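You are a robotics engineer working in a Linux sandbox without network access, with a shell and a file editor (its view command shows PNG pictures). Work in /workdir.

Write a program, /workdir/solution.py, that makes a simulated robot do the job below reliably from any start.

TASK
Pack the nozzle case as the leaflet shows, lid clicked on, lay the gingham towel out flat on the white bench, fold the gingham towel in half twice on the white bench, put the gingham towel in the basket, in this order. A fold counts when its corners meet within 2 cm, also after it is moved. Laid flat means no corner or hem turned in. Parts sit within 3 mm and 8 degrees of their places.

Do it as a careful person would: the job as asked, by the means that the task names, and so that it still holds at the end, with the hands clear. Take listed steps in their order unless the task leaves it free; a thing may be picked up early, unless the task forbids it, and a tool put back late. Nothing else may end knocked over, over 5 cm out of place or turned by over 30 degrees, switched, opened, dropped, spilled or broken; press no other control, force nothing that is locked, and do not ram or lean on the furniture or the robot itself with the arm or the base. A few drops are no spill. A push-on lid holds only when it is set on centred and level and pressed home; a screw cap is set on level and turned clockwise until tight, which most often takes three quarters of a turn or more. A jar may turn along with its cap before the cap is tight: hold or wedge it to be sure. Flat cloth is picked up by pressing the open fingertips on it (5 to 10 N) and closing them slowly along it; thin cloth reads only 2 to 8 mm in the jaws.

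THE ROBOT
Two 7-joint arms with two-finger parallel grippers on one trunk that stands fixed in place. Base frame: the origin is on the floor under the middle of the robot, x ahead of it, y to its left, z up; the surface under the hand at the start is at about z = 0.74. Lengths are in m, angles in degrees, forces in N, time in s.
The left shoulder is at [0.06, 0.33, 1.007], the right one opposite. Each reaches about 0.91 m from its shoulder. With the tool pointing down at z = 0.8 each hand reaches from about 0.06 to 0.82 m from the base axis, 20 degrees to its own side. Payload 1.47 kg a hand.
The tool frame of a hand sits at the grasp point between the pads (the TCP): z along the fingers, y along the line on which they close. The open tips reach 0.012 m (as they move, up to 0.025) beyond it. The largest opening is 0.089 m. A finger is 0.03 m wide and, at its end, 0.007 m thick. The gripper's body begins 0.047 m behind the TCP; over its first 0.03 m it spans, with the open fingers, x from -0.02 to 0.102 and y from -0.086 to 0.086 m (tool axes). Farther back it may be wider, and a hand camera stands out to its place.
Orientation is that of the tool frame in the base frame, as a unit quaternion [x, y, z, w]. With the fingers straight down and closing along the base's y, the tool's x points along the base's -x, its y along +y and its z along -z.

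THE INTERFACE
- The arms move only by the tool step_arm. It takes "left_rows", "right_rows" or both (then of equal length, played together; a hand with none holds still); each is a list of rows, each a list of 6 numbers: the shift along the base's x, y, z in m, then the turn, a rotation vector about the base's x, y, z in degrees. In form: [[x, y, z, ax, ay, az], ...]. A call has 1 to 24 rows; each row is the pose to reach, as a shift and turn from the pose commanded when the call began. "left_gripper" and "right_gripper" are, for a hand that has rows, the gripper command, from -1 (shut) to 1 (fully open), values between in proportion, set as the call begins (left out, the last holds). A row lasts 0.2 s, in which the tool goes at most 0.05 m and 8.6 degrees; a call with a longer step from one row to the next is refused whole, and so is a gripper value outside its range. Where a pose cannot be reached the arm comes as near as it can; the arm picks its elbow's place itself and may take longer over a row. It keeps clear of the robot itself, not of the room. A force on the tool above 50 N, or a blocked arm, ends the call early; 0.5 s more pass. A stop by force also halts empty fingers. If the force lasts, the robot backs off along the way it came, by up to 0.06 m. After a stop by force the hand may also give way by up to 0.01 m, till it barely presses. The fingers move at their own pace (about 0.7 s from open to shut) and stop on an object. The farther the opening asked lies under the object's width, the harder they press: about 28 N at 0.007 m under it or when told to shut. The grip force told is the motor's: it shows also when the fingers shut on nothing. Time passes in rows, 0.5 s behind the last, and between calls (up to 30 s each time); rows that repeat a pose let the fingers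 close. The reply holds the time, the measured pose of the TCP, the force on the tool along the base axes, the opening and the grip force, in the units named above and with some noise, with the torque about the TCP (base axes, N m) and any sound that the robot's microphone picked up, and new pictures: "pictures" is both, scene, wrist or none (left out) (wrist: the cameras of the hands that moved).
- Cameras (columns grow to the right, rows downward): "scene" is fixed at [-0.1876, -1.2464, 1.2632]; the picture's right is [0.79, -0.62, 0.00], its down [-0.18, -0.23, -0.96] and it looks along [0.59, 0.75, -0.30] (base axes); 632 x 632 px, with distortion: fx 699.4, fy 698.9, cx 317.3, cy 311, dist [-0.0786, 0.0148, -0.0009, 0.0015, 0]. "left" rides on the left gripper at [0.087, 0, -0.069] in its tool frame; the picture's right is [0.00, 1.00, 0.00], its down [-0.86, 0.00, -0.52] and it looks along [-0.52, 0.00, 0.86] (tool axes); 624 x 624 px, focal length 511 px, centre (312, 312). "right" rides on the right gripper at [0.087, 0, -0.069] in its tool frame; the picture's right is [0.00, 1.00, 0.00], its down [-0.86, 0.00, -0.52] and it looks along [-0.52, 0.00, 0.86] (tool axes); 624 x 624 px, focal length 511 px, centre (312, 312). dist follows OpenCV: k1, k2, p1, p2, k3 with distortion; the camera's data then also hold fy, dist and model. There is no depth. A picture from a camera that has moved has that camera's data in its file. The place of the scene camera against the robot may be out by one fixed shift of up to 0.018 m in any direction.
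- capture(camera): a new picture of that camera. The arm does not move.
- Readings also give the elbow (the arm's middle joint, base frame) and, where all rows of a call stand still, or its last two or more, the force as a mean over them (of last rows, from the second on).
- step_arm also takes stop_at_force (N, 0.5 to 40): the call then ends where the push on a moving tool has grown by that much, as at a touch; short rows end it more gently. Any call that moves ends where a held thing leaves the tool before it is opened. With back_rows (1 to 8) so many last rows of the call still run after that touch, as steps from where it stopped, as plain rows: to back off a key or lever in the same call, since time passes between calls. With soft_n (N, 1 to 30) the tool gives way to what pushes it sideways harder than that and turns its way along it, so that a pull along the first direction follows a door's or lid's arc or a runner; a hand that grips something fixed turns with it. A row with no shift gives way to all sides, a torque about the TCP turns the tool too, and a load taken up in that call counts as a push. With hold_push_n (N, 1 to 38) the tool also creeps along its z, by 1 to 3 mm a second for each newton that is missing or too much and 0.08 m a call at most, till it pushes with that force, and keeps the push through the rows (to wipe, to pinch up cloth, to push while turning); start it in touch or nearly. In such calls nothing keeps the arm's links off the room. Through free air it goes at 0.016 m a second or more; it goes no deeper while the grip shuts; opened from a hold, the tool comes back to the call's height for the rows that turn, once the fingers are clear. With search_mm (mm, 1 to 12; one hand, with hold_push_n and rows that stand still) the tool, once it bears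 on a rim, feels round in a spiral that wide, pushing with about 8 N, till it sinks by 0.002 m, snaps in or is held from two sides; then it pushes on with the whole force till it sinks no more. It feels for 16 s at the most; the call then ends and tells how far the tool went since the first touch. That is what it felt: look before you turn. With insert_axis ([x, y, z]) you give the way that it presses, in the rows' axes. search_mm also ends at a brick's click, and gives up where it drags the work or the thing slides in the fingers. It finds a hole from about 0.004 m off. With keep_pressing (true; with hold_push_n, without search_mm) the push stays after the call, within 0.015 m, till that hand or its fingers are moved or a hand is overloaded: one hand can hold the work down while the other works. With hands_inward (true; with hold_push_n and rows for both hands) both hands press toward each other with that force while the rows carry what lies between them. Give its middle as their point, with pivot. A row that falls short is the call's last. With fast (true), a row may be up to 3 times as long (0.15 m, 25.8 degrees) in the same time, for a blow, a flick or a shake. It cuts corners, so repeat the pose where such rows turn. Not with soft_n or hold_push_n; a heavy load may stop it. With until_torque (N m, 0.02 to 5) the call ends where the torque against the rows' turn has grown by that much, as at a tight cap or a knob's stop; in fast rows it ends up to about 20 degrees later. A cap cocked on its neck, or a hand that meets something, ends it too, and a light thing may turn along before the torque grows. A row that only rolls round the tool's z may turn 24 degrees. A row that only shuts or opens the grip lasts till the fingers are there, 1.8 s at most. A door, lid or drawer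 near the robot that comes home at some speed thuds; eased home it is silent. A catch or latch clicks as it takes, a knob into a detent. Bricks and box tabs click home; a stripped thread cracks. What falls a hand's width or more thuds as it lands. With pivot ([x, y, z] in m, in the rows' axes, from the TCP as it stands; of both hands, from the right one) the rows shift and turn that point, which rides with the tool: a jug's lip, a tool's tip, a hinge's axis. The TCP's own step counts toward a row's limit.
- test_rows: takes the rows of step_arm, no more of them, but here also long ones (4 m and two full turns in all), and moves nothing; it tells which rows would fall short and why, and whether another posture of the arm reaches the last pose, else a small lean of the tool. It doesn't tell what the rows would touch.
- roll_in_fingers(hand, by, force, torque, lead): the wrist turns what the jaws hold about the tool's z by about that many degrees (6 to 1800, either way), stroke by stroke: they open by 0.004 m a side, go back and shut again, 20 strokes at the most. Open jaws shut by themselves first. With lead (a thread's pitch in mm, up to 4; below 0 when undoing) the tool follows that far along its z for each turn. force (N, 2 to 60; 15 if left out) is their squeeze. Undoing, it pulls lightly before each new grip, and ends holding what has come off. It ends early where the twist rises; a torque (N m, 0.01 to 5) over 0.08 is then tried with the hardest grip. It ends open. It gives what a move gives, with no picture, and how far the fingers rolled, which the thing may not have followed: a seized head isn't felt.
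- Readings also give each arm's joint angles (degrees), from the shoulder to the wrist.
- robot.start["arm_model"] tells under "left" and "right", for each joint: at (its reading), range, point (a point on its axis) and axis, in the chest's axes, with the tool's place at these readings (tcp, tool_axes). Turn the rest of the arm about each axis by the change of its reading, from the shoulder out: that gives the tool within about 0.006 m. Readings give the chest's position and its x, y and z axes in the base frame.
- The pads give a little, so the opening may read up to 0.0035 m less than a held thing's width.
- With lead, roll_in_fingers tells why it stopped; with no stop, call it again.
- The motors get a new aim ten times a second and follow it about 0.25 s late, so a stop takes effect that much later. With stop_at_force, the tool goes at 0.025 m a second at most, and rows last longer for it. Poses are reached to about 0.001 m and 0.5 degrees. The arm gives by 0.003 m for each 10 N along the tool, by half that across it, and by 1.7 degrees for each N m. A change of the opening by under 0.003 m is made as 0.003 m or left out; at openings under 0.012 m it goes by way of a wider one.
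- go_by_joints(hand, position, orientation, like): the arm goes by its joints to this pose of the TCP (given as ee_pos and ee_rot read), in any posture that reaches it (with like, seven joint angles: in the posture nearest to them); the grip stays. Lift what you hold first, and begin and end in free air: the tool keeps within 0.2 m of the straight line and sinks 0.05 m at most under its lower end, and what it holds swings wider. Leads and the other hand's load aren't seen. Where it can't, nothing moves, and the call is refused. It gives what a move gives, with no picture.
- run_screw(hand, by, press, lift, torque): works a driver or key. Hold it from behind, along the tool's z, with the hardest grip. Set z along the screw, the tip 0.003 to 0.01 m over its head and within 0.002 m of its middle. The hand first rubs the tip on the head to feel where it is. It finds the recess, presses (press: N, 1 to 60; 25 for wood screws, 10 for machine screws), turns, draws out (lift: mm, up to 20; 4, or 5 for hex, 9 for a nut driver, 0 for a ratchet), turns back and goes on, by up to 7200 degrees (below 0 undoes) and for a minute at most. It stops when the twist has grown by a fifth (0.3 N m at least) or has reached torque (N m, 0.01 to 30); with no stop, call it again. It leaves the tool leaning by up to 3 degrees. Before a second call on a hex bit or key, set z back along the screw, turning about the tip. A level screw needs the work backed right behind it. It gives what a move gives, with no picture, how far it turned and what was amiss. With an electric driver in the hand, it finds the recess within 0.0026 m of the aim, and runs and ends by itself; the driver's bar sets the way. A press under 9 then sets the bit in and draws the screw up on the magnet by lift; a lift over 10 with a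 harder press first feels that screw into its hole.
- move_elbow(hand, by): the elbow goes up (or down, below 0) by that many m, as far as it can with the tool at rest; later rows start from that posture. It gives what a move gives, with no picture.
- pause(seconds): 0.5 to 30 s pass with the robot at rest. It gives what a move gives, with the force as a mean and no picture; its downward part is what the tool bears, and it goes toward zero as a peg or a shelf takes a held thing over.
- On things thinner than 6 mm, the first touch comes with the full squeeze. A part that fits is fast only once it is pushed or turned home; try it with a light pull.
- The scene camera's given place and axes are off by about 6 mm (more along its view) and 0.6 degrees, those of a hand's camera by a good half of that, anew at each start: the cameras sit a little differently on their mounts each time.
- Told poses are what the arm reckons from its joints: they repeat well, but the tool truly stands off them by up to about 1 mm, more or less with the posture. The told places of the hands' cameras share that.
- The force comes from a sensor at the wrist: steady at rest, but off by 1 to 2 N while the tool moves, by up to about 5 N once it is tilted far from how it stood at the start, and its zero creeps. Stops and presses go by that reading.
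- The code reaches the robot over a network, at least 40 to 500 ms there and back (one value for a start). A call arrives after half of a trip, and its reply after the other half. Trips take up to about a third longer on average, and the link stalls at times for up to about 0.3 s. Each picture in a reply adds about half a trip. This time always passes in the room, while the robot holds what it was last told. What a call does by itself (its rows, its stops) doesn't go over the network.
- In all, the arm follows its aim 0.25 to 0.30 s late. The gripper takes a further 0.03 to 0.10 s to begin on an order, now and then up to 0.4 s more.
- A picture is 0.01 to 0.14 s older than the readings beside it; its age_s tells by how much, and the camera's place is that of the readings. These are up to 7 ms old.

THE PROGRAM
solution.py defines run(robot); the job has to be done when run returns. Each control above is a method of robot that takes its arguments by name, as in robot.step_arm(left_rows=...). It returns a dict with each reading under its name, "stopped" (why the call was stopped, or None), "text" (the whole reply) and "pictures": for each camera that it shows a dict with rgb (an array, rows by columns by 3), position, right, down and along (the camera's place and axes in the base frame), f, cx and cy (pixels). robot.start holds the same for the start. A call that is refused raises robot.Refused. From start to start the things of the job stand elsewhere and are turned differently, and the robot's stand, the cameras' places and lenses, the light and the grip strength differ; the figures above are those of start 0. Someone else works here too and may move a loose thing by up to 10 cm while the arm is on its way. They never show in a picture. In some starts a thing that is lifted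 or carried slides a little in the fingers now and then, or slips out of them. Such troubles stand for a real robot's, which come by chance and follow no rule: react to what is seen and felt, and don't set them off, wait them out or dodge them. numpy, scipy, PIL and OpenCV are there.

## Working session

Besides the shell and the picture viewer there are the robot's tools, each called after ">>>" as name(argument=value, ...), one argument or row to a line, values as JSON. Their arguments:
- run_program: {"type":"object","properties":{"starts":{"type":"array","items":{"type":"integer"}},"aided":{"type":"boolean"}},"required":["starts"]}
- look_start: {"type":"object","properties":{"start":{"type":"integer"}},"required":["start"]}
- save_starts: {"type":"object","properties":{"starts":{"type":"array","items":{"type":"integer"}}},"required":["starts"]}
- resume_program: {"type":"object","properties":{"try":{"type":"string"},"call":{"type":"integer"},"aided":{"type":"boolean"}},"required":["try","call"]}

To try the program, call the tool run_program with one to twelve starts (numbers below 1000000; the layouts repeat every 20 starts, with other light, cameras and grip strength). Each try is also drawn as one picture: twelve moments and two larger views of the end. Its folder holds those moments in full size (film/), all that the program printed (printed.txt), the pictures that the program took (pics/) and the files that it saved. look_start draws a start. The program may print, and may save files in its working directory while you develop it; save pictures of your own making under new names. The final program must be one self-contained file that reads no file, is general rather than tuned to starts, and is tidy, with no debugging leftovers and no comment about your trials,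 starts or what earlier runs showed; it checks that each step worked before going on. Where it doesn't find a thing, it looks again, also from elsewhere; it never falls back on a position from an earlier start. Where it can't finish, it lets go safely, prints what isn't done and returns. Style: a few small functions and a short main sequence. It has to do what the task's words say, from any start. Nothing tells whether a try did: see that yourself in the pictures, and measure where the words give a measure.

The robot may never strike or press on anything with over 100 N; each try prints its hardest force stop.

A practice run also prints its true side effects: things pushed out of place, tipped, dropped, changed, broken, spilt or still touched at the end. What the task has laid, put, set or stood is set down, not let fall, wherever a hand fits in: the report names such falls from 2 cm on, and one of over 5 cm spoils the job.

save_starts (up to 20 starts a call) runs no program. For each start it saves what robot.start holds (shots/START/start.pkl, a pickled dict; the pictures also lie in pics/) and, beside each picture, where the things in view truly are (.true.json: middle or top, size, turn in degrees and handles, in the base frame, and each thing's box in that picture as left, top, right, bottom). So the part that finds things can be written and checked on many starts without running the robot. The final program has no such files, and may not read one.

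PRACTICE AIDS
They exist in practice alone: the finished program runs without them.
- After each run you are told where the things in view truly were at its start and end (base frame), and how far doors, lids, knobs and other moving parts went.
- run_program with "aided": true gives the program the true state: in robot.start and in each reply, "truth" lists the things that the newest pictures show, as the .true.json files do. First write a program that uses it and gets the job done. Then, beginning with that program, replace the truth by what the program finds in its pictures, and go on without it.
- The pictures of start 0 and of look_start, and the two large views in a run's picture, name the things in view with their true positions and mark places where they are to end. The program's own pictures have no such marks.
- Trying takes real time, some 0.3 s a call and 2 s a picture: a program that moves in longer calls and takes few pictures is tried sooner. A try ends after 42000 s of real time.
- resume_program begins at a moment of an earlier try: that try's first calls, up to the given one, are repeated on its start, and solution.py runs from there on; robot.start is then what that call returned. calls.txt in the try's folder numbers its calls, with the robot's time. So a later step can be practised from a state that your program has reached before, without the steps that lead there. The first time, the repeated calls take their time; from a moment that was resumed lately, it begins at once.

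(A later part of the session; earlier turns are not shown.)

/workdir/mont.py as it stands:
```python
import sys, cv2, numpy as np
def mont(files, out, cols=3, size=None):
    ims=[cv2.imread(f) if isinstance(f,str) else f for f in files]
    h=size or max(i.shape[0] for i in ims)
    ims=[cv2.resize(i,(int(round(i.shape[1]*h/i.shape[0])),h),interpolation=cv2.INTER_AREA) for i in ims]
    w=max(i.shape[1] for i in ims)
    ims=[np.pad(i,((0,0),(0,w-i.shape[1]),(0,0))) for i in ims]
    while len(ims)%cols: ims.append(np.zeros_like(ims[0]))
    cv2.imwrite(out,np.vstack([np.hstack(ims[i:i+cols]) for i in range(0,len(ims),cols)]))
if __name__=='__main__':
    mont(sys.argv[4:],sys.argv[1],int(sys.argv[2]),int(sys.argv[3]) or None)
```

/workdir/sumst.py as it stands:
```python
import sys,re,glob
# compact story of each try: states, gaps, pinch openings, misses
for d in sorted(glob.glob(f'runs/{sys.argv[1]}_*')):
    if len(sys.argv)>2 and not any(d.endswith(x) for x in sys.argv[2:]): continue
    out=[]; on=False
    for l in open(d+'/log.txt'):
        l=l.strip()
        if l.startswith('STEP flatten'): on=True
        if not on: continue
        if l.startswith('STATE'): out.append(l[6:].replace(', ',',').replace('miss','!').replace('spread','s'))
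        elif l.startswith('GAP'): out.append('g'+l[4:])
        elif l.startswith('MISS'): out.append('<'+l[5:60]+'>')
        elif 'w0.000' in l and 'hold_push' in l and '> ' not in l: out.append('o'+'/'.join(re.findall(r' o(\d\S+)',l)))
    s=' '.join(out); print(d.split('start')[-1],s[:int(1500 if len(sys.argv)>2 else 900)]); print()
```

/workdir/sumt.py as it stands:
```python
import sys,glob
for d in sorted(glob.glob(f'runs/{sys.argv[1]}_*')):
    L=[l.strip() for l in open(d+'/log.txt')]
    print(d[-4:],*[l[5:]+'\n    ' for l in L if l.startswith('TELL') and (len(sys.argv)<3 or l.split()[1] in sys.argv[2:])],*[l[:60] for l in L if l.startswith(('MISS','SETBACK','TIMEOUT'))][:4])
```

>>> run_program(
  starts=[1401,1402,1404,1405,1406,1407,1412,1413,1414,1415,1416,1419],
  aided=true,
)

```text
start 1401: the program ran to its end; ended at 378 s after 175 calls; force stops 0; side effects: none; picture: runs/071_start1401/film.png
truly, at the start (base frame, m): nozzle case middle [0.554, -0.339, 0.76], turned -91.0 degrees; large piping nozzle middle [0.471, -0.272, 0.764], turned -91.0 degrees; large piping nozzle middle [0.405, -0.314, 0.764], turned -91.0 degrees; large piping nozzle middle [0.469, -0.358, 0.764], turned -91.0 degrees; large piping nozzle middle [0.402, -0.4, 0.764], turned -91.0 degrees; small piping nozzle middle [0.406, -0.271, 0.759], turned -91.0 degrees; small piping nozzle middle [0.47, -0.315, 0.759], turned -91.0 degrees; small piping nozzle middle [0.404, -0.357, 0.759], turned -91.0 degrees; small piping nozzle middle [0.467, -0.401, 0.759], turned -91.0 degrees; nozzle case lid middle [0.639, -0.341, 0.769], turned -91.0 degrees; gingham towel middle [0.504, 0.023, 0.762], its own corners [[0.491, 0.047, 0.741], [0.573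, -0.1, 0.745], [0.424, -0.082, 0.741], [0.467, 0.193, 0.761]], 21% lying open; white bench top [0.646, 0.045, 0.74], turned -90.0 degrees; draining tray middle [0.514, -0.338, 0.744], turned -91.0 degrees; nozzle leaflet middle [0.842, 0.038, 0.873], turned -80.0 degrees; basket middle [0.504, 0.457, 0.762], turned -90.0 degrees
truly, at the end (base frame, m): nozzle case middle [0.554, -0.339, 0.76], turned -91.0 degrees; large piping nozzle middle [0.471, -0.272, 0.764], turned -91.0 degrees; large piping nozzle middle [0.405, -0.314, 0.764], turned -91.0 degrees; large piping nozzle middle [0.469, -0.358, 0.764], turned -91.0 degrees; large piping nozzle middle [0.402, -0.4, 0.764], turned -91.0 degrees; small piping nozzle middle [0.406, -0.271, 0.759], turned -91.0 degrees; small piping nozzle middle [0.47, -0.315, 0.759], turned -91.0 degrees; small piping nozzle middle [0.404, -0.357, 0.759], turned -91.0 degrees; small piping nozzle middle [0.467, -0.401, 0.759], turned -91.0 degrees; nozzle case lid middle [0.639, -0.341, 0.769], turned -91.0 degrees; gingham towel middle [0.501, 0.442, 0.749], its own corners [[0.607, 0.358, 0.746], [0.606, 0.357, 0.748], [0.606, 0.357, 0.754], [0.608, 0.362, 0.755]], 25% lying open; white bench top [0.646, 0.045, 0.74], turned -90.0 degrees; basket top [0.504, 0.46, 0.745], turned -90.0 degrees; draining tray middle [0.514, -0.338, 0.744], turned -91.0 degrees; basket middle [0.504, 0.46, 0.762], turned -90.0 degrees
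The case is packed and shut, and the towel lies folded in the basket.

start 1402: the program ran to its end; ended at 452 s after 231 calls; force stops 0; side effects: none; picture: runs/071_start1402/film.png
truly, at the start (base frame, m): nozzle case middle [0.554, -0.355, 0.76], turned -86.0 degrees; large piping nozzle middle [0.465, -0.297, 0.764], turned -86.0 degrees; large piping nozzle middle [0.403, -0.344, 0.764], turned -86.0 degrees; large piping nozzle middle [0.471, -0.382, 0.764], turned -86.0 degrees; large piping nozzle middle [0.409, -0.43, 0.764], turned -86.0 degrees; small piping nozzle middle [0.4, -0.301, 0.759], turned -86.0 degrees; small piping nozzle middle [0.468, -0.34, 0.759], turned -86.0 degrees; small piping nozzle middle [0.406, -0.387, 0.759], turned -86.0 degrees; small piping nozzle middle [0.474, -0.425, 0.759], turned -86.0 degrees; nozzle case lid middle [0.639, -0.349, 0.769], turned -86.0 degrees; gingham towel middle [0.504, 0.023, 0.762], its own corners [[0.491, 0.047, 0.741], [0.573, -0.1, 0.745], [0.424, -0.082, 0.741], [0.467, 0.193, 0.761]], 21% lying open; white bench top [0.646, 0.045, 0.74], turned -90.0 degrees; draining tray middle [0.515, -0.358, 0.744], turned -86.0 degrees
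truly, at the end (base frame, m): nozzle case middle [0.563, -0.357, 0.76], turned -88.0 degrees; large piping nozzle middle [0.475, -0.297, 0.764], turned -87.0 degrees; large piping nozzle middle [0.412, -0.343, 0.764], turned -87.0 degrees; large piping nozzle middle [0.479, -0.383, 0.764], turned -87.0 degrees; large piping nozzle middle [0.416, -0.428, 0.764], turned -88.0 degrees; small piping nozzle middle [0.41, -0.3, 0.759], turned -87.0 degrees; small piping nozzle middle [0.477, -0.34, 0.759], turned -87.0 degrees; small piping nozzle middle [0.414, -0.385, 0.759], turned -87.0 degrees; small piping nozzle middle [0.481, -0.425, 0.759], turned -87.0 degrees; nozzle case lid middle [0.648, -0.362, 0.769], turned -86.0 degrees; gingham towel middle [0.588, 0.007, 0.743], its own corners [[0.615, 0.233, 0.748], [0.428, -0.083, 0.744], [0.64, -0.267, 0.751], [0.414, 0.098, 0.741]], 60% lying open; white bench top [0.646, 0.045, 0.74], turned -90.0 degrees; basket top [0.489, 0.397, 0.745], turned -79.0 degrees; draining tray middle [0.524, -0.359, 0.744], turned -88.0 degrees
timeout

start 1404: the program ran to its end; ended at 431 s after 239 calls; force stops 0; side effects: none; picture: runs/071_start1404/film.png
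truly, at the start (base frame, m): nozzle case middle [0.503, -0.43, 0.76], turned -88.0 degrees; large piping nozzle middle [0.416, -0.369, 0.764], turned -88.0 degrees; large piping nozzle middle [0.353, -0.414, 0.764], turned -88.0 degrees; large piping nozzle middle [0.419, -0.455, 0.764], turned -88.0 degrees; large piping nozzle middle [0.356, -0.5, 0.764], turned -88.0 degrees; small piping nozzle middle [0.351, -0.371, 0.759], turned -88.0 degrees; small piping nozzle middle [0.418, -0.412, 0.759], turned -88.0 degrees; small piping nozzle middle [0.354, -0.457, 0.759], turned -88.0 degrees; small piping nozzle middle [0.421, -0.498, 0.759], turned -88.0 degrees; nozzle case lid middle [0.588, -0.427, 0.769], turned -88.0 degrees; gingham towel middle [0.454, -0.077, 0.762], its own corners [[0.441, -0.053, 0.741], [0.523, -0.2, 0.745], [0.374, -0.182, 0.741], [0.417, 0.093, 0.761]], 21% lying open; white bench top [0.596, -0.055, 0.74], turned -90.0 degrees; draining tray middle [0.463, -0.432, 0.744], turned -88.0 degrees; nozzle leaflet middle [0.756, -0.03, 0.873], turned -81.0 degrees
truly, at the end (base frame, m): nozzle case middle [0.503, -0.43, 0.76], turned -88.0 degrees; large piping nozzle middle [0.416, -0.369, 0.764], turned -88.0 degrees; large piping nozzle middle [0.353, -0.414, 0.764], turned -88.0 degrees; large piping nozzle middle [0.419, -0.455, 0.764], turned -88.0 degrees; large piping nozzle middle [0.356, -0.5, 0.764], turned -88.0 degrees; small piping nozzle middle [0.351, -0.371, 0.759], turned -88.0 degrees; small piping nozzle middle [0.418, -0.412, 0.759], turned -88.0 degrees; small piping nozzle middle [0.354, -0.457, 0.759], turned -88.0 degrees; small piping nozzle middle [0.421, -0.498, 0.759], turned -88.0 degrees; nozzle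 case lid middle [0.588, -0.427, 0.769], turned -88.0 degrees; gingham towel middle [0.483, 0.337, 0.749], its own corners [[0.595, 0.264, 0.746], [0.59, 0.258, 0.746], [0.594, 0.259, 0.756], [0.594, 0.269, 0.766]], 26% lying open; white bench top [0.596, -0.055, 0.74], turned -90.0 degrees; basket top [0.484, 0.351, 0.745], turned -87.0 degrees; draining tray middle [0.463, -0.432, 0.744], turned -88.0 degrees; basket middle [0.484, 0.351, 0.762], turned -87.0 degrees
The case is packed and shut, and the towel lies folded in the basket.

start 1405: the program ran to its end; ended at 320 s after 178 calls; force stops 0; side effects: none; picture: runs/071_start1405/film.png
truly, at the start (base frame, m): nozzle case middle [0.551, -0.38, 0.76], turned -90.0 degrees; large piping nozzle middle [0.466, -0.316, 0.764], turned -90.0 degrees; large piping nozzle middle [0.401, -0.359, 0.764], turned -90.0 degrees; large piping nozzle middle [0.466, -0.402, 0.764], turned -90.0 degrees; large piping nozzle middle [0.401, -0.445, 0.764], turned -90.0 degrees; small piping nozzle middle [0.401, -0.316, 0.759], turned -90.0 degrees; small piping nozzle middle [0.466, -0.359, 0.759], turned -90.0 degrees; small piping nozzle middle [0.401, -0.402, 0.759], turned -90.0 degrees; small piping nozzle middle [0.466, -0.445, 0.759], turned -90.0 degrees; nozzle case lid middle [0.636, -0.38, 0.769], turned -90.0 degrees; gingham towel middle [0.504, -0.027, 0.762], its own corners [[0.491, -0.003, 0.741], [0.573, -0.15, 0.745], [0.424, -0.132, 0.741], [0.467, 0.143, 0.761]], 21% lying open; white bench top [0.646, -0.005, 0.74], turned -90.0 degrees; basket top [0.498, 0.419, 0.745], turned -88.0 degrees; draining tray middle [0.511, -0.38, 0.744], turned -90.0 degrees
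truly, at the end (base frame, m): nozzle case middle [0.551, -0.38, 0.76], turned -90.0 degrees; large piping nozzle middle [0.466, -0.316, 0.764], turned -90.0 degrees; large piping nozzle middle [0.401, -0.359, 0.764], turned -90.0 degrees; large piping nozzle middle [0.466, -0.402, 0.764], turned -90.0 degrees; large piping nozzle middle [0.401, -0.445, 0.764], turned -90.0 degrees; small piping nozzle middle [0.401, -0.316, 0.759], turned -90.0 degrees; small piping nozzle middle [0.466, -0.359, 0.759], turned -90.0 degrees; small piping nozzle middle [0.401, -0.402, 0.759], turned -90.0 degrees; small piping nozzle middle [0.466, -0.445, 0.759], turned -90.0 degrees; nozzle case lid middle [0.636, -0.38, 0.769], turned -90.0 degrees; gingham towel middle [0.497, 0.409, 0.749], its own corners [[0.604, 0.33, 0.746], [0.604, 0.325, 0.747], [0.603, 0.324, 0.752], [0.607, 0.333, 0.753]], 26% lying open; basket top [0.498, 0.42, 0.745], turned -88.0 degrees; draining tray middle [0.511, -0.38, 0.744], turned -90.0 degrees; basket middle [0.498, 0.42, 0.762], turned -88.0 degrees
The case is packed and shut, and the towel lies folded in the basket.

start 1406: the program ran to its end; ended at 451 s after 217 calls; force stops 0; side effects: none; picture: runs/071_start1406/film.png
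truly, at the start (base frame, m): nozzle case middle [0.503, -0.208, 0.76], turned -94.0 degrees; large piping nozzle middle [0.423, -0.138, 0.764], turned -94.0 degrees; large piping nozzle middle [0.355, -0.177, 0.764], turned -94.0 degrees; large piping nozzle middle [0.417, -0.224, 0.764], turned -94.0 degrees; large piping nozzle middle [0.35, -0.263, 0.764], turned -94.0 degrees; small piping nozzle middle [0.358, -0.134, 0.759], turned -94.0 degrees; small piping nozzle middle [0.42, -0.181, 0.759], turned -94.0 degrees; small piping nozzle middle [0.352, -0.22, 0.759], turned -94.0 degrees; small piping nozzle middle [0.415, -0.267, 0.759], turned -94.0 degrees; nozzle case lid middle [0.588, -0.213, 0.769], turned -94.0 degrees; gingham towel middle [0.454, 0.123, 0.762], its own corners [[0.441, 0.147, 0.741], [0.523, 0.0, 0.745], [0.374, 0.018, 0.741], [0.417, 0.293, 0.761]], 21% lying open; white bench top [0.596, 0.145, 0.74], turned -90.0 degrees; basket top [0.476, 0.564, 0.745], turned -90.0 degrees; draining tray middle [0.464, -0.205, 0.744], turned -94.0 degrees; nozzle leaflet middle [0.773, 0.165, 0.873], turned -100.0 degrees
truly, at the end (base frame, m): nozzle case middle [0.503, -0.208, 0.76], turned -94.0 degrees; large piping nozzle middle [0.423, -0.138, 0.764], turned -94.0 degrees; large piping nozzle middle [0.355, -0.177, 0.764], turned -94.0 degrees; large piping nozzle middle [0.417, -0.224, 0.764], turned -94.0 degrees; large piping nozzle middle [0.35, -0.263, 0.764], turned -94.0 degrees; small piping nozzle middle [0.358, -0.134, 0.759], turned -94.0 degrees; small piping nozzle middle [0.42, -0.181, 0.759], turned -94.0 degrees; small piping nozzle middle [0.352, -0.22, 0.759], turned -94.0 degrees; small piping nozzle middle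 [0.415, -0.267, 0.759], turned -94.0 degrees; nozzle case lid middle [0.588, -0.213, 0.769], turned -94.0 degrees; gingham towel middle [0.455, 0.065, 0.754], its own corners [[0.549, 0.082, 0.742], [0.489, -0.002, 0.742], [0.586, 0.091, 0.756], [0.356, -0.038, 0.743]], 26% lying open; white bench top [0.596, 0.145, 0.74], turned -90.0 degrees; basket top [0.476, 0.564, 0.745], turned -90.0 degrees; draining tray middle [0.464, -0.205, 0.744], turned -94.0 degrees; basket middle [0.476, 0.564, 0.762], turned -90.0 degrees; nozzle leaflet middle [0.773, 0.165, 0.873], turned -100.0 degrees
timeout

start 1407: the program ran to its end; ended at 450 s after 219 calls; force stops 0; side effects: nz towel is still touched; picture: runs/071_start1407/film.png
truly, at the start (base frame, m): nozzle case middle [0.501, -0.234, 0.76], turned -92.0 degrees; large piping nozzle middle [0.418, -0.167, 0.764], turned -92.0 degrees; large piping nozzle middle [0.352, -0.208, 0.764], turned -92.0 degrees; large piping nozzle middle [0.415, -0.253, 0.764], turned -92.0 degrees; large piping nozzle middle [0.349, -0.294, 0.764], turned -92.0 degrees; small piping nozzle middle [0.353, -0.165, 0.759], turned -92.0 degrees; small piping nozzle middle [0.417, -0.21, 0.759], turned -92.0 degrees; small piping nozzle middle [0.35, -0.251, 0.759], turned -92.0 degrees; small piping nozzle middle [0.414, -0.296, 0.759], turned -92.0 degrees; nozzle case lid middle [0.586, -0.237, 0.769], turned -92.0 degrees; gingham towel middle [0.454, 0.123, 0.762], its own corners [[0.441, 0.147, 0.741], [0.523, 0.0, 0.745], [0.374, 0.018, 0.741], [0.417, 0.293, 0.761]], 21% lying open; white bench top [0.596, 0.145, 0.74], turned -90.0 degrees; basket top [0.471, 0.506, 0.745], turned -98.0 degrees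; draining tray middle [0.461, -0.233, 0.744], turned -92.0 degrees
truly, at the end (base frame, m): nozzle case middle [0.492, -0.231, 0.76], turned -91.0 degrees; large piping nozzle middle [0.378, -0.166, 0.764], turned -92.0 degrees; large piping nozzle middle [0.343, -0.207, 0.764], turned -91.0 degrees; large piping nozzle middle [0.407, -0.251, 0.764], turned -91.0 degrees; large piping nozzle middle [0.342, -0.293, 0.764], turned -91.0 degrees; small piping nozzle middle [0.343, -0.164, 0.759], turned -91.0 degrees; small piping nozzle middle [0.408, -0.208, 0.759], turned -91.0 degrees; small piping nozzle middle [0.342, -0.25, 0.759], turned -91.0 degrees; small piping nozzle middle [0.407, -0.294, 0.759], turned -91.0 degrees; nozzle case lid middle [0.577, -0.232, 0.769], turned -91.0 degrees; gingham towel middle [0.411, 0.057, 0.743], its own corners [[0.566, 0.284, 0.757], [0.554, -0.105, 0.754], [0.256, -0.096, 0.742], [0.263, 0.293, 0.745]], 88% lying open; white bench top [0.596, 0.145, 0.74], turned -90.0 degrees; basket top [0.471, 0.506, 0.745], turned -98.0 degrees; draining tray middle [0.453, -0.23, 0.744], turned -91.0 degrees; basket middle [0.471, 0.506, 0.762], turned -98.0 degrees
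timeout

start 1412: the program ran to its end; ended at 301 s after 143 calls; force stops 0; side effects: nz towel is still touched; picture: runs/071_start1412/film.png
truly, at the start (base frame, m): nozzle case middle [0.605, -0.347, 0.76], turned -91.0 degrees; large piping nozzle middle [0.521, -0.281, 0.764], turned -91.0 degrees; large piping nozzle middle [0.455, -0.323, 0.764], turned -91.0 degrees; large piping nozzle middle [0.52, -0.367, 0.764], turned -91.0 degrees; large piping nozzle middle [0.454, -0.409, 0.764], turned -91.0 degrees; small piping nozzle middle [0.456, -0.28, 0.759], turned -91.0 degrees; small piping nozzle middle [0.52, -0.324, 0.759], turned -91.0 degrees; small piping nozzle middle [0.455, -0.366, 0.759], turned -91.0 degrees; small piping nozzle middle [0.519, -0.41, 0.759], turned -91.0 degrees; nozzle case lid middle [0.69, -0.348, 0.769], turned -91.0 degrees; gingham towel middle [0.554, -0.027, 0.762], its own corners [[0.541, -0.002, 0.741], [0.623, -0.15, 0.745], [0.474, -0.132, 0.741], [0.517, 0.143, 0.761]], 21% lying open; white bench top [0.696, -0.005, 0.74], turned -90.0 degrees; draining tray middle [0.565, -0.346, 0.744], turned -91.0 degrees
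truly, at the end (base frame, m): nozzle case middle [0.605, -0.347, 0.76], turned -91.0 degrees; large piping nozzle middle [0.521, -0.281, 0.764], turned -91.0 degrees; large piping nozzle middle [0.455, -0.323, 0.764], turned -91.0 degrees; large piping nozzle middle [0.52, -0.367, 0.764], turned -91.0 degrees; large piping nozzle middle [0.454, -0.409, 0.764], turned -91.0 degrees; small piping nozzle middle [0.456, -0.28, 0.759], turned -91.0 degrees; small piping nozzle middle [0.52, -0.324, 0.759], turned -91.0 degrees; small piping nozzle middle [0.455, -0.366, 0.759], turned -91.0 degrees; small piping nozzle middle [0.519, -0.41, 0.759], turned -91.0 degrees; nozzle case lid middle [0.69, -0.348, 0.769], turned -91.0 degrees; gingham towel middle [0.514, -0.001, 0.746], its own corners [[0.63, 0.137, 0.743], [0.625, 0.141, 0.743], [0.63, -0.136, 0.745], [0.628, -0.138, 0.748]], 45% lying open; white bench top [0.696, -0.005, 0.74], turned -90.0 degrees; nozzle leaflet middle [0.863, -0.004, 0.873], turned -85.0 degrees; draining tray middle [0.565, -0.346, 0.744], turned -91.0 degrees; basket middle [0.534, 0.402, 0.762], turned -83.0 degrees
timeout

start 1413: the program ran to its end; ended at 261 s after 140 calls; force stops 0; side effects: nz towel is still touched; picture: runs/071_start1413/film.png
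truly, at the start (base frame, m): nozzle case middle [0.453, -0.385, 0.76], turned -93.0 degrees; large piping nozzle middle [0.372, -0.316, 0.764], turned -93.0 degrees; large piping nozzle middle [0.305, -0.355, 0.764], turned -93.0 degrees; large piping nozzle middle [0.367, -0.402, 0.764], turned -93.0 degrees; small piping nozzle middle [0.307, -0.312, 0.759], turned -93.0 degrees; small piping nozzle middle [0.37, -0.359, 0.759], turned -93.0 degrees; small piping nozzle middle [0.302, -0.398, 0.759], turned -93.0 degrees; small piping nozzle middle [0.365, -0.445, 0.759], turned -93.0 degrees; nozzle case lid middle [0.538, -0.39, 0.769], turned -93.0 degrees; gingham towel middle [0.404, -0.027, 0.762], its own corners [[0.391, -0.002, 0.741], [0.473, -0.15, 0.745], [0.324, -0.132, 0.741], [0.367, 0.143, 0.761]], 21% lying open; white bench top [0.546, -0.005, 0.74], turned -90.0 degrees; draining tray middle [0.413, -0.383, 0.744], turned -93.0 degrees; nozzle leaflet middle [0.716, -0.041, 0.873], turned -84.0 degrees
truly, at the end (base frame, m): nozzle case middle [0.453, -0.385, 0.76], turned -93.0 degrees; large piping nozzle middle [0.372, -0.316, 0.764], turned -93.0 degrees; large piping nozzle middle [0.3, -0.441, 0.764], turned -93.0 degrees; nozzle case lid middle [0.538, -0.39, 0.769], turned -93.0 degrees; gingham towel middle [0.405, -0.001, 0.746], its own corners [[0.521, 0.137, 0.744], [0.519, 0.141, 0.741], [0.518, -0.138, 0.741], [0.518, -0.141, 0.75]], 45% lying open; white bench top [0.546, -0.005, 0.74], turned -90.0 degrees; nozzle leaflet middle [0.716, -0.041, 0.873], turned -84.0 degrees; basket middle [0.399, 0.371, 0.762], turned -89.0 degrees; draining tray middle [0.413, -0.383, 0.744], turned -93.0 degrees
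timeout

start 1414: the program ran to its end; ended at 453 s after 194 calls; force stops 0; side effects: none; picture: runs/071_start1414/film.png
truly, at the start (base frame, m): nozzle case middle [0.651, -0.28, 0.76], turned -90.0 degrees; large piping nozzle middle [0.566, -0.216, 0.764], turned -90.0 degrees; large piping nozzle middle [0.501, -0.259, 0.764], turned -90.0 degrees; large piping nozzle middle [0.566, -0.302, 0.764], turned -90.0 degrees; large piping nozzle middle [0.501, -0.345, 0.764], turned -90.0 degrees; small piping nozzle middle [0.501, -0.216, 0.759], turned -90.0 degrees; small piping nozzle middle [0.566, -0.259, 0.759], turned -90.0 degrees; small piping nozzle middle [0.501, -0.302, 0.759], turned -90.0 degrees; small piping nozzle middle [0.566, -0.345, 0.759], turned -90.0 degrees; nozzle case lid middle [0.736, -0.28, 0.769], turned -90.0 degrees; gingham towel middle [0.604, 0.073, 0.762], its own corners [[0.591, 0.097, 0.741], [0.673, -0.05, 0.745], [0.524, -0.032, 0.741], [0.567, 0.243, 0.761]], 21% lying open; white bench top [0.746, 0.095, 0.74], turned -90.0 degrees; basket top [0.591, 0.497, 0.745], turned -88.0 degrees; draining tray middle [0.611, -0.28, 0.744], turned -90.0 degrees
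truly, at the end (base frame, m): nozzle case middle [0.651, -0.28, 0.76], turned -90.0 degrees; large piping nozzle middle [0.566, -0.216, 0.764], turned -90.0 degrees; large piping nozzle middle [0.501, -0.259, 0.764], turned -90.0 degrees; large piping nozzle middle [0.566, -0.302, 0.764], turned -90.0 degrees; large piping nozzle middle [0.501, -0.345, 0.764], turned -90.0 degrees; small piping nozzle middle [0.501, -0.216, 0.759], turned -90.0 degrees; small piping nozzle middle [0.566, -0.259, 0.759], turned -90.0 degrees; small piping nozzle middle [0.501, -0.302, 0.759], turned -90.0 degrees; small piping nozzle middle [0.566, -0.345, 0.759], turned -90.0 degrees; nozzle case lid middle [0.736, -0.28, 0.769], turned -90.0 degrees; gingham towel middle [0.664, 0.072, 0.743], its own corners [[0.52, -0.073, 0.741], [0.544, -0.072, 0.741], [0.581, 0.242, 0.744], [0.562, 0.238, 0.747]], 51% lying open; white bench top [0.746, 0.095, 0.74], turned -90.0 degrees; basket top [0.591, 0.497, 0.745], turned -88.0 degrees; draining tray middle [0.611, -0.28, 0.744], turned -90.0 degrees; basket middle [0.591, 0.497, 0.762], turned -88.0 degrees; nozzle leaflet middle [0.951, 0.118, 0.873], turned -86.0 degrees
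timeout

start 1415: the program ran to its end; ended at 451 s after 221 calls; force stops 0; side effects: nz towel is still touched; picture: runs/071_start1415/film.png
truly, at the start (base frame, m): nozzle case middle [0.501, -0.28, 0.76], turned -90.0 degrees; large piping nozzle middle [0.416, -0.215, 0.764], turned -90.0 degrees; large piping nozzle middle [0.351, -0.258, 0.764], turned -90.0 degrees; large piping nozzle middle [0.416, -0.301, 0.764], turned -90.0 degrees; large piping nozzle middle [0.351, -0.344, 0.764], turned -90.0 degrees; small piping nozzle middle [0.351, -0.215, 0.759], turned -90.0 degrees; small piping nozzle middle [0.416, -0.258, 0.759], turned -90.0 degrees; small piping nozzle middle [0.351, -0.301, 0.759], turned -90.0 degrees; small piping nozzle middle [0.416, -0.344, 0.759], turned -90.0 degrees; nozzle case lid middle [0.586, -0.28, 0.769], turned -90.0 degrees; gingham towel middle [0.454, 0.073, 0.762], its own corners [[0.441, 0.098, 0.741], [0.523, -0.05, 0.745], [0.374, -0.032, 0.741], [0.417, 0.243, 0.761]], 21% lying open; white bench top [0.596, 0.095, 0.74], turned -90.0 degrees; basket top [0.471, 0.496, 0.745], turned -87.0 degrees; draining tray middle [0.461, -0.28, 0.744], turned -90.0 degrees
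truly, at the end (base frame, m): nozzle case middle [0.501, -0.28, 0.76], turned -90.0 degrees; large piping nozzle middle [0.416, -0.215, 0.764], turned -90.0 degrees; large piping nozzle middle [0.416, -0.301, 0.764], turned -90.0 degrees; small piping nozzle middle [0.416, -0.258, 0.759], turned -90.0 degrees; small piping nozzle middle [0.416, -0.344, 0.759], turned -90.0 degrees; nozzle case lid middle [0.586, -0.28, 0.769], turned -90.0 degrees; gingham towel middle [0.454, -0.003, 0.743], its own corners [[0.574, 0.135, 0.743], [0.572, 0.136, 0.741], [0.569, -0.146, 0.743], [0.554, -0.129, 0.753]], 46% lying open; white bench top [0.596, 0.095, 0.74], turned -90.0 degrees; basket top [0.471, 0.496, 0.745], turned -87.0 degrees; draining tray middle [0.461, -0.28, 0.744], turned -90.0 degrees; basket middle [0.471, 0.496, 0.762], turned -87.0 degrees
timeout

start 1416: the program ran to its end; ended at 452 s after 260 calls; force stops 0; side effects: none; picture: runs/071_start1416/film.png
truly, at the start (base frame, m): nozzle case middle [0.601, -0.38, 0.76], turned -90.0 degrees; large piping nozzle middle [0.516, -0.316, 0.764], turned -90.0 degrees; large piping nozzle middle [0.451, -0.359, 0.764], turned -90.0 degrees; large piping nozzle middle [0.516, -0.402, 0.764], turned -90.0 degrees; large piping nozzle middle [0.451, -0.445, 0.764], turned -90.0 degrees; small piping nozzle middle [0.451, -0.316, 0.759], turned -90.0 degrees; small piping nozzle middle [0.516, -0.359, 0.759], turned -90.0 degrees; small piping nozzle middle [0.451, -0.402, 0.759], turned -90.0 degrees; small piping nozzle middle [0.516, -0.445, 0.759], turned -90.0 degrees; nozzle case lid middle [0.686, -0.38, 0.769], turned -90.0 degrees; gingham towel middle [0.554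, -0.027, 0.762], its own corners [[0.541, -0.003, 0.741], [0.623, -0.15, 0.745], [0.474, -0.132, 0.741], [0.517, 0.143, 0.761]], 21% lying open; white bench top [0.696, -0.005, 0.74], turned -90.0 degrees; basket top [0.541, 0.351, 0.745], turned -99.0 degrees; draining tray middle [0.561, -0.38, 0.744], turned -90.0 degrees
truly, at the end (base frame, m): nozzle case middle [0.59, -0.376, 0.76], turned -89.0 degrees; large piping nozzle middle [0.504, -0.313, 0.764], turned -89.0 degrees; large piping nozzle middle [0.44, -0.357, 0.764], turned -89.0 degrees; large piping nozzle middle [0.505, -0.399, 0.764], turned -89.0 degrees; large piping nozzle middle [0.441, -0.443, 0.764], turned -89.0 degrees; small piping nozzle middle [0.439, -0.315, 0.759], turned -89.0 degrees; small piping nozzle middle [0.505, -0.356, 0.759], turned -89.0 degrees; small piping nozzle middle [0.44, -0.4, 0.759], turned -89.0 degrees; small piping nozzle middle [0.506, -0.442, 0.759], turned -89.0 degrees; nozzle case lid middle [0.675, -0.375, 0.769], turned -89.0 degrees; gingham towel middle [0.542, -0.137, 0.744], its own corners [[0.661, -0.201, 0.741], [0.656, -0.218, 0.741], [0.65, -0.222, 0.744], [0.659, -0.201, 0.749]], 28% lying open; white bench top [0.696, -0.005, 0.74], turned -90.0 degrees; draining tray middle [0.55, -0.377, 0.744], turned -89.0 degrees; nozzle leaflet middle [0.901, -0.041, 0.873], turned -83.0 degrees; basket middle [0.541, 0.351, 0.762], turned -99.0 degrees
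timeout

start 1419: the program ran to its end; ended at 455 s after 187 calls; force stops 0; side effects: nz towel is still touched; picture: runs/071_start1419/film.png
truly, at the start (base frame, m): nozzle case middle [0.5, -0.282, 0.76], turned -89.0 degrees; large piping nozzle middle [0.414, -0.219, 0.764], turned -89.0 degrees; large piping nozzle middle [0.35, -0.263, 0.764], turned -89.0 degrees; large piping nozzle middle [0.416, -0.305, 0.764], turned -89.0 degrees; large piping nozzle middle [0.352, -0.349, 0.764], turned -89.0 degrees; small piping nozzle middle [0.349, -0.22, 0.759], turned -89.0 degrees; small piping nozzle middle [0.415, -0.262, 0.759], turned -89.0 degrees; small piping nozzle middle [0.351, -0.306, 0.759], turned -89.0 degrees; small piping nozzle middle [0.417, -0.348, 0.759], turned -89.0 degrees; nozzle case lid middle [0.585, -0.281, 0.769], turned -89.0 degrees; gingham towel middle [0.454, 0.073, 0.762], its own corners [[0.441, 0.097, 0.741], [0.523, -0.05, 0.745], [0.374, -0.032, 0.741], [0.417, 0.243, 0.761]], 21% lying open; white bench top [0.596, 0.095, 0.74], turned -90.0 degrees; basket top [0.451, 0.504, 0.745], turned -91.0 degrees; draining tray middle [0.46, -0.283, 0.744], turned -89.0 degrees; nozzle leaflet middle [0.786, 0.125, 0.873], turned -101.0 degrees
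truly, at the end (base frame, m): nozzle case middle [0.5, -0.282, 0.76], turned -89.0 degrees; large piping nozzle middle [0.416, -0.305, 0.764], turned -89.0 degrees; large piping nozzle middle [0.352, -0.349, 0.764], turned -89.0 degrees; small piping nozzle middle [0.351, -0.306, 0.759], turned -89.0 degrees; small piping nozzle middle [0.417, -0.348, 0.759], turned -89.0 degrees; nozzle case lid middle [0.585, -0.281, 0.769], turned -89.0 degrees; gingham towel middle [0.46, 0.002, 0.742], its own corners [[0.585, 0.137, 0.742], [0.58, 0.14, 0.741], [0.566, -0.152, 0.744], [0.566, -0.148, 0.754]], 47% lying open; basket top [0.451, 0.504, 0.745], turned -91.0 degrees; nozzle leaflet middle [0.786, 0.125, 0.873], turned -101.0 degrees; draining tray middle [0.46, -0.283, 0.744], turned -89.0 degrees
timeout
```

```bash
cd /workdir; python3 sumt.py 071; python3 sumst.py 071
```

```text
1401 VAR {'push': 20, 'inset': 0.018} t 277.8
     pressed 313/313 y 154 156 -157 -154 x 8 4 -6 -6 z 1 1 6 8 o 44.8 44.4 off 2.0 in -14
     drawn  y -17 -17 9 10 x 6 6 -2 -1 z 1 1 5 8 o 17.8 17.0
     shut  y -12 -12 19 19 x -6 -6 3 4 z 1 1 5 7 o 4.4 6.3
     hang 30/30 y 11 10 -2 -19 x 3 -2 -2 1 z 31 29 27 34 o 4.4 6.3
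     laid 10/13 y 6 -2 -4 0 x 2 -1 -1 0 z 1 1 8 12 o 20.0 20.0
     basket 5/10 y 0 -2 -2 4 x 0 -1 -1 1 z 6 8 14 15 o 88.8 88.8
    
1402 VAR {'push': 32, 'inset': 0.018} t 243.2
     pressed 281/281 y 138 141 -140 -139 x 9 4 -7 -7 z 1 1 1 9 o 48.8 48.4 off 0.8 in -18
     drawn  y 3 3 -6 -6 x -2 -1 -5 -6 z 1 1 1 8 o 91.7 91.7
     shut  y 7 7 -3 -2 x -8 -7 -4 -4 z 1 1 1 9 o 87.4 87.4
     MISS spread stopped in row 3 (left hand): the held thing lef MISS spread the towel leaves no room for both hands MISS spread the towel leaves no room for both hands MISS spread the towel leaves no room for both hands
1404 VAR {'push': 20, 'inset': 0.018} t 332.8
     pressed 314/314 y 156 155 -158 -152 x 8 5 -5 -8 z 2 1 6 13 o 44.6 44.6 off 1.0 in -16
     drawn  y -18 -17 12 11 x 6 6 1 1 z 2 1 6 14 o 15.8 17.2
     shut  y -11 -11 19 18 x -6 -6 1 0 z 2 1 6 14 o 6.3 4.0
     hang 31/31 y 12 12 -8 -18 x 5 -2 0 -2 z 28 24 22 30 o 6.3 4.0
     laid 17/32 y 7 5 -10 -2 x 4 -5 0 0 z 4 1 22 32 o 20.1 20.1
     basket 12/23 y 2 -4 -4 6 x 2 -3 1 1 z 6 6 16 26 o 88.8 88.8
    
1405 VAR {'push': 20, 'inset': 0.018} t 229.5
     pressed 306/306 y 152 150 -153 -149 x 9 7 -10 -7 z 3 1 5 6 o 45.0 44.3 off 4.0 in -14
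     drawn  y -12 -12 9 9 x 3 3 -2 -1 z 2 1 5 6 o 15.2 17.0
     shut  y -5 -6 16 16 x -8 -8 3 3 z 2 1 5 6 o 3.1 4.0
     hang 45/45 y 13 14 3 -30 x 4 -3 -4 4 z 35 31 26 40 o 3.1 4.0
     laid 17/17 y 8 -3 -8 3 x 3 -2 -3 1 z 2 1 5 11 o 20.1 20.1
     basket 10/10 y 2 -3 -4 5 x 0 0 -2 2 z 6 7 12 13 o 88.7 88.7
    
1406 VAR {'push': 32, 'inset': 0.018} t 248.1
     pressed 281/281 y 138 140 -141 -138 x 10 4 -8 -6 z 1 1 3 10 o 48.0 46.7 off 1.5 in -15
     drawn  y -2 -2 0 1 x 3 3 0 0 z 2 2 3 10 o 44.4 91.6
     shut  y 8 8 2 2 x -12 -12 0 -1 z 2 2 3 10 o 6.0 73.2
     MISS spread the towel leaves no room for both hands MISS spread the towel leaves no room for both hands MISS spread the towel leaves no room for both hands TIMEOUT
1407 TIMEOUT
1412 VAR {'push': 20, 'inset': 0.018} t 270.8
     pressed 315/315 y 155 158 -156 -157 x 8 3 -6 -5 z 1 1 6 8 o 44.9 43.9 off 1.8 in -15
     drawn  y -13 -13 14 13 x 3 3 3 1 z 2 2 5 7 o 16.3 15.2
     shut  y -13 -13 19 19 x -5 -5 2 0 z 2 2 5 8 o 2.3 5.3
     lost
     TIMEOUT
1413 VAR {'push': 20, 'inset': 0.018} t 234.7
     pressed 312/312 y 153 155 -152 -157 x 7 5 -6 -6 z 4 1 1 10 o 44.5 45.2 off 0.5 in -14
     drawn  y -15 -15 9 10 x 4 4 0 0 z 4 1 1 10 o 16.0 16.3
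     shut  y -12 -13 16 18 x -5 -5 2 1 z 4 1 1 9 o 2.3 2.3
     lost
     TIMEOUT
1414 VAR {'push': 32, 'inset': 0.018} t 285.4
     pressed 283/283 y -142 -132 140 134 x -2 0 2 1 z 1 4 3 1 o 48.8 48.8 off 0.1 in -21
     drawn  y -10 -11 2 4 x -1 -2 -1 0 z 1 4 4 1 o 91.5 91.5
     shut  y -2 -4 5 7 x -1 -3 -8 -7 z 1 4 3 1 o 82.0 83.3
     VAR {'push': 32, 'inset': 0.018} t 341.5
     pressed 256/256 y -130 -116 122 126 x 2 2 0 -4 z 1 3 6 1 o 48.8 49.5 off -2.8 in -21
     drawn  y -6 -6 0 1 x 2 2 5 5 z 1 3 9 1 o 91.5 91.5
     shut  y 1 2 4 5 x 1 0 -3 -3 z 2 4 7 1 o 85.3 83.3
     TIMEOUT
1415 VAR {'push': 32, 'inset': 0.018} t 392.3
     pressed 289/289 y 140 138 -148 -130 x 14 12 -6 -18 z 4 1 2 13 o 46.7 47.2 off -2.7 in -12
     drawn  y -7 -4 8 7 x 2 2 5 4 z 4 1 2 13 o 78.7 78.4
     shut  y -4 -2 12 11 x -2 -2 5 3 z 3 1 2 13 o 72.0 70.4
     TIMEOUT
1416 VAR {'push': 20, 'inset': 0.018} t 251.9
     pressed 306/306 y 152 152 -154 -150 x 4 5 -6 -4 z 3 1 6 7 o 44.5 44.5 off 1.9 in -18
     drawn  y -11 -12 6 6 x 2 1 -2 -1 z 3 1 6 7 o 16.3 17.7
     shut  y -7 -8 16 18 x -11 -11 1 1 z 3 1 6 7 o 3.2 2.5
     hang 42/42 y 12 10 8 -30 x 1 -1 -2 1 z 36 24 26 38 o 3.2 2.5
     laid 25/25 y 11 -6 -12 6 x 4 -1 -6 3 z 1 1 4 10 o 19.9 19.9
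     MISS take_crease missed the crease MISS take_crease missed the crease MISS take_crease missed the crease MISS take_crease missed the crease
1419 VAR {'push': 32, 'inset': 0.018} t 430.3
     pressed 281/281 y 137 140 -141 -137 x 8 4 -6 -7 z 1 1 4 16 o 49.3 47.7 off 0.8 in -16
     TIMEOUT
1401 start [280,159,316,30] [14,11,7,15] 0.211 o1.5/2.2 g371 sf1 [459,281,394,311] [3,9,15,4] 0.882 wiped [459,280,395,311] [3,9,15,4] 0.882 o2.2/3.3 g453 sn1 [470,304,470,310] [5,7,6,2] 0.994 wiped [474,308,474,318] [2,5,5,1] 1.006 wiped [475,309,473,316] [3,4,5,1] 1.005 flat [474,308,470,307] [2,5,5,8] 1.004 o2.2/2.2 fold1 [312,236,312,238] [2,4,6,3] 0.509 fold2 [151,239,153,243] [3,4,4,5] 0.256 fold2 [152,238,153,242] [2,4,4,5] 0.255 o4.8 basket [151,234,149,233]

1402 start [284,158,313,28] [12,10,8,15] 0.210 o1.6/1.6 g369 sf1 [468,302,401,311] [3,8,7,3] 0.911 wiped [467,301,401,312] [3,8,7,3] 0.912 o2.3/2.3 g430 sn1 [470,307,478,309] [4,5,3,1] 0.992 wiped [474,313,477,317] [2,4,3,1] 1.008 wiped [475,309,474,315] [2,4,4,1] 1.003 flat [475,310,474,309] [2,4,4,4] 1.003 o2.7/2.3 fold1 [313,237,314,236] [2,6,3,4] 0.511 fold2 [280,235,300,235] [3,6,4,5] 0.475 fold2 [279,236,297,236] [4,6,5,5] 0.474 o6.6/3.9 g253 sf1 [311,258,306,207] [3,4,6,12] 0.506 o7.4/2.3 <spread stopped in row 3 (left hand): the held thing lef> sf1! [469,58,444,117] [10,8,45,18] 0.447 o3.5/2.7 g480 sf1 [199,276,510,285] [27,37,10,17] 0.600 <spread the towel leaves no room for both hands> sf1! [185,297,509,285] [26,27,11,17] 0.600 <spread the towel leaves no room for both hands> sf1! [187,296,510,283] [27,28,11,17] 0.602 <spread the towel leaves no room for both hands> sn1! [186,296,50

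1404 start [281,159,316,31] [12,11,7,16] 0.213 o1.7/4.0 g371 sf1 [468,304,427,314] [4,7,8,6] 0.940 wiped [468,303,427,314] [4,7,8,5] 0.940 o2.3/2.3 g452 sn1 [482,291,470,299] [2,2,7,2] 0.955 wiped [474,295,476,302] [2,3,6,1] 0.959 wiped [477,287,474,297] [3,4,6,2] 0.926 o8.3/2.3 g448 sn-1 [476,307,460,311] [3,4,7,7] 0.998 wiped [475,309,474,316] [2,5,6,2] 1.006 wiped [475,309,470,314] [3,4,5,2] 1.002 flat [474,310,468,312] [3,4,5,7] 1.004 o2.6/2.3 fold1 [312,235,313,237] [3,4,8,3] 0.510 fold2 [151,241,156,243] [3,6,5,2] 0.258 fold2 [152,240,155,244] [2,6,5,3] 0.257 o4.0 basket [153,229,158,232]

1405 start [279,159,316,31] [13,11,6,16] 0.211 o1.5/1.9 g371 sf1 [457,282,393,315] [2,9,16,4] 0.883 wiped [456,280,393,314] [3,10,17,4] 0.882 o3.1/2.5 g464 sn1 [473,303,471,314] [3,6,7,2] 1.001 wiped [476,307,476,317] [2,3,6,1] 1.008 wiped [475,307,474,316] [2,4,5,2] 1.008 flat [474,307,472,309] [2,4,5,7] 1.005 o2.5/2.5 fold1 [314,235,314,237] [2,4,7,2] 0.509 fold2 [156,237,151,240] [2,5,9,5] 0.259 fold2 [155,237,152,240] [2,5,8,5] 0.259 o3.7 basket [152,233,151,229]

1406 start [280,155,315,30] [11,14,8,17] 0.212 o1.6/3.6 g371 sf1 [470,295,410,279] [5,3,1,8] 0.814 wiped [474,289,419,278] [3,4,2,6] 0.841 o2.4/2.4 g456 sn1 [477,291,473,311] [4,11,4,2] 0.997 wiped [471,309,473,318] [2,6,3,2] 1.008 flat [473,307,471,311] [2,5,4,6] 1.004 o2.7/2.4 fold1 [313,237,312,238] [2,5,4,3] 0.508 fold2 [283,235,277,236] [3,6,5,4] 0.456 fold2 [283,235,277,236] [3,6,4,4] 0.456 o6.4/3.2 g254 sf1 [309,222,313,204] [6,13,5,5] 0.475 o2.4/2.4 g263 sf1 [319,294,304,266] [4,9,6,4] 0.604 o10.0/3.6 g317 sn1 [121,246,131,281] [24,16,40,4] 0.262 sn1 [122,245,133,280] [25,16,40,4] 0.263 <spread the towel leaves no room for both hands> sf1! [123,244,133,281] [24,16,40,4] 0.263 <spread the towel leaves no room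 for both hands> sf1! [122,245,133,280] [24,16,40,4] 0.263 <spread the towel leaves no room for both hands>

1407 start [281,156,315,32] [13,12,8,15] 0.212 o1.4/2.9 g370 sf1 [467,281,412,278] [4,4,4,8] 0.813 wiped [473,271,423,280] [3,8,4,6] 0.829 o2.5/4.0 g426 sn1 [454,304,426,314] [4,5,8,1] 0.923 wiped [458,312,434,314] [3,3,4,2] 0.938 o2.9/3.2 g408 sn-1 [454,306,418,307] [4,4,5,6] 0.904 wiped [440,306,438,317] [3,11,6,3] 0.940 o3.2/3.6 g427 sn1 [438,308,440,312] [4,13,6,2] 0.938 tease1 [439,312,443,311] [4,8,6,1] 0.941 wiped [434,313,438,312] [3,11,6,2] 0.934 o2.5/6.8 g416 sf1 [427,297,437,308] [2,14,12,4] 0.922 tease1 [432,306,435,306] [4,8,12,5] 0.927 wiped [432,292,425,306] [3,6,16,6] 0.899

1412 start [281,158,316,30] [12,11,7,16] 0.212 o1.6/2.3 g370 sf1 [458,264,389,313] [3,13,12,4] 0.855 tease1 [467,272,388,314] [3,9,13,4] 0.869 wiped [466,272,388,313] [3,9,14,5] 0.868 o2.3/2.3 g461 sn1 [467,310,466,311] [5,11,6,3] 0.999 wiped [476,308,475,317] [2,4,5,1] 1.008 flat [475,308,472,312] [3,3,5,6] 1.005 o2.3/2.3 fold1 [314,236,316,238] [1,5,4,4] 0.513

1413 start [282,157,316,30] [12,11,7,15] 0.211 o1.5/2.7 g372 sf1 [465,281,416,315] [4,11,6,6] 0.900 wiped [463,281,415,315] [3,10,5,6] 0.897 o2.3/2.7 g454 sn1 [463,300,474,314] [4,6,5,3] 0.996 wiped [472,304,475,318] [2,3,6,2] 1.004 flat [471,304,474,314] [3,3,5,5] 1.006 o2.3/2.3 fold1 [312,237,316,237] [3,5,4,3] 0.511

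1414 start [281,158,316,30] [12,11,7,15] 0.211 o1.5/2.5 g370 sf1 [453,287,402,315] [3,11,16,4] 0.901 wiped [471,306,449,316] [2,7,6,5] 0.966 o2.5/2.5 g451 sn1 [466,303,470,312] [5,11,7,3] 0.998 wiped [472,307,478,319] [2,6,6,1] 1.009 wiped [472,306,476,317] [2,6,6,2] 1.006 flat [473,306,473,310] [2,5,5,7] 1.006 o7.3/2.5 fold1 [319,232,315,238] [4,1,7,5] 0.514 fold2 [289,234,283,238] [3,2,8,6] 0.467 fold2 [267,233,273,232] [2,2,3,7] 0.431 fold2 [265,233,273,232] [3,2,3,7] 0.430 o5.3/2.7 g269 sf1 [313,246,310,233] [7,2,2,6] 0.516

1415 start [280,158,315,31] [13,11,7,15] 0.210 o1.6/1.6 g370 sf1 [447,216,425,314] [1,25,25,3] 0.853 tease1 [452,212,426,314] [1,22,26,3] 0.849 wiped [451,213,425,314] [2,24,25,4] 0.850 o2.4/2.4 g458 sn1 [478,291,475,298] [1,4,4,2] 0.951 wiped [477,295,477,304] [2,3,3,1] 0.955 wiped [475,295,473,299] [2,2,3,1] 0.922 o8.3/2.4 g452 sn-1 [475,302,470,304] [2,5,7,9] 0.996 wiped [476,308,469,313] [2,3,5,8] 1.003 wiped [477,308,467,310] [3,2,5,8] 1.000 flat [475,307,471,304] [2,3,4,12] 1.000 o2.4/2.4 fold1 [316,229,315,238] [3,3,10,2] 0.510 fold2 [280,233,276,238] [2,5,8,3] 0.453 fold2 [280,232,277,237] [3,5,7,3] 0.452

1416 start [282,159,317,30] [12,11,7,14] 0.212 o1.5/3.6 g371 sf1 [469,308,438,322] [2,7,8,4] 0.957 wiped [470,305,437,321] [3,7,8,6] 0.955 o2.5/1.5 g459 sn1 [473,310,474,316] [4,2,6,2] 1.005 wiped [472,312,476,318] [3,2,5,2] 1.008 wiped [473,312,475,317] [2,1,5,2] 1.008 flat [475,311,475,311] [2,2,4,6] 1.011 o2.5/2.5 fold1 [312,236,315,237] [1,5,4,2] 0.510 fold2 [156,231,168,227] [13,5,11,1] 0.270 fold2 [157,230,169,225] [12,5,11,1] 0.269 <take_crease missed the crease> fold2! [157,230,170,225] [13,6,10,2] 0.270 <take_crease missed the crease> fold2!! [157,228,174,222] [13,7,9,2] 0.272 <take_crease missed the crease> fold2!!! [155,230,173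,223] [12,6,9,4] 0.271 <take_crease missed the crease> fold2!!!! [156,230,174,222] [13,6,9,4] 0.272 <take_crease missed the crease> fold2!!!!! [153,230,175,222] [13,6,9,4] 0.271

1419 start [282,159,316,30] [13,11,7,15] 0.211 o1.6/4.0 g371 sf1 [470,257,449,279] [5,6,25,2] 0.862 wiped [470,255,449,279] [4,6,26,3] 0.862 o2.4/2.4 g451 sn1 [480,292,474,299] [3,2,4,2] 0.954 wiped [474,296,475,300] [3,2,5,2] 0.959 wiped [477,288,475,296] [3,3,5,1] 0.929 o2.4/2.4 g452 sn-1 [476,306,468,306] [3,4,6,7] 0.997 wiped [476,310,476,314] [3,4,5,2] 1.005 wiped [475,310,473,314] [3,4,5,3] 1.005 flat [476,311,471,313] [3,3,5,5] 1.006 o2.4/2.4 fold1 [313,239,317,236] [2,6,1,3] 0.512
```

```bash
cd /workdir && cat > t_ws.py <<'E'
import sys,glob,cv2,numpy as np
from mont import mont
# t_ws.py cols size y0,y1,x0,x1 tags RUN... : wrist crops
y0,y1,x0,x1=map(int,sys.argv[3].split(',')); ims=[]
for d in sys.argv[5:]:
    for f in sorted(glob.glob(f'runs/{d}*/w*.png')):
        if sys.argv[4]=='all' or f.split('_')[-1][:-4] in sys.argv[4].split(','):
            im=cv2.imread(f); g=215/np.percentile(im[y0:y1,x0:x1],97); im=np.clip(im[y0:y1,x0:x1]*g,0,255).astype(np.uint8); im=cv2.resize(im,None,fx=2,fy=2,interpolation=cv2.INTER_CUBIC)
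            cv2.putText(im,f.split('/')[1][-4:]+f.split('/')[-1][3:-4],(4,24),0,.8,(255,80,0),2); ims.append(im)
cols,size=int(sys.argv[1]),int(sys.argv[2]); h=int(size*(y1-y0)/(x1-x0))
ims=[cv2.resize(i,(size,h),interpolation=cv2.INTER_AREA) for i in ims]; ims+=[ims[0]*0]*(-len(ims)%cols)
cv2.imwrite('v/a.png',np.vstack([np.hstack(ims[i:i+cols]) for i in range(0,len(ims),cols)]))
E
python3 t_ws.py 4 300 300,460,212,412 drawn,up 071_start1401 071_start1404 071_start1405 071_start1412 071_start1413 071_start1416
```

```text
(no output)
```

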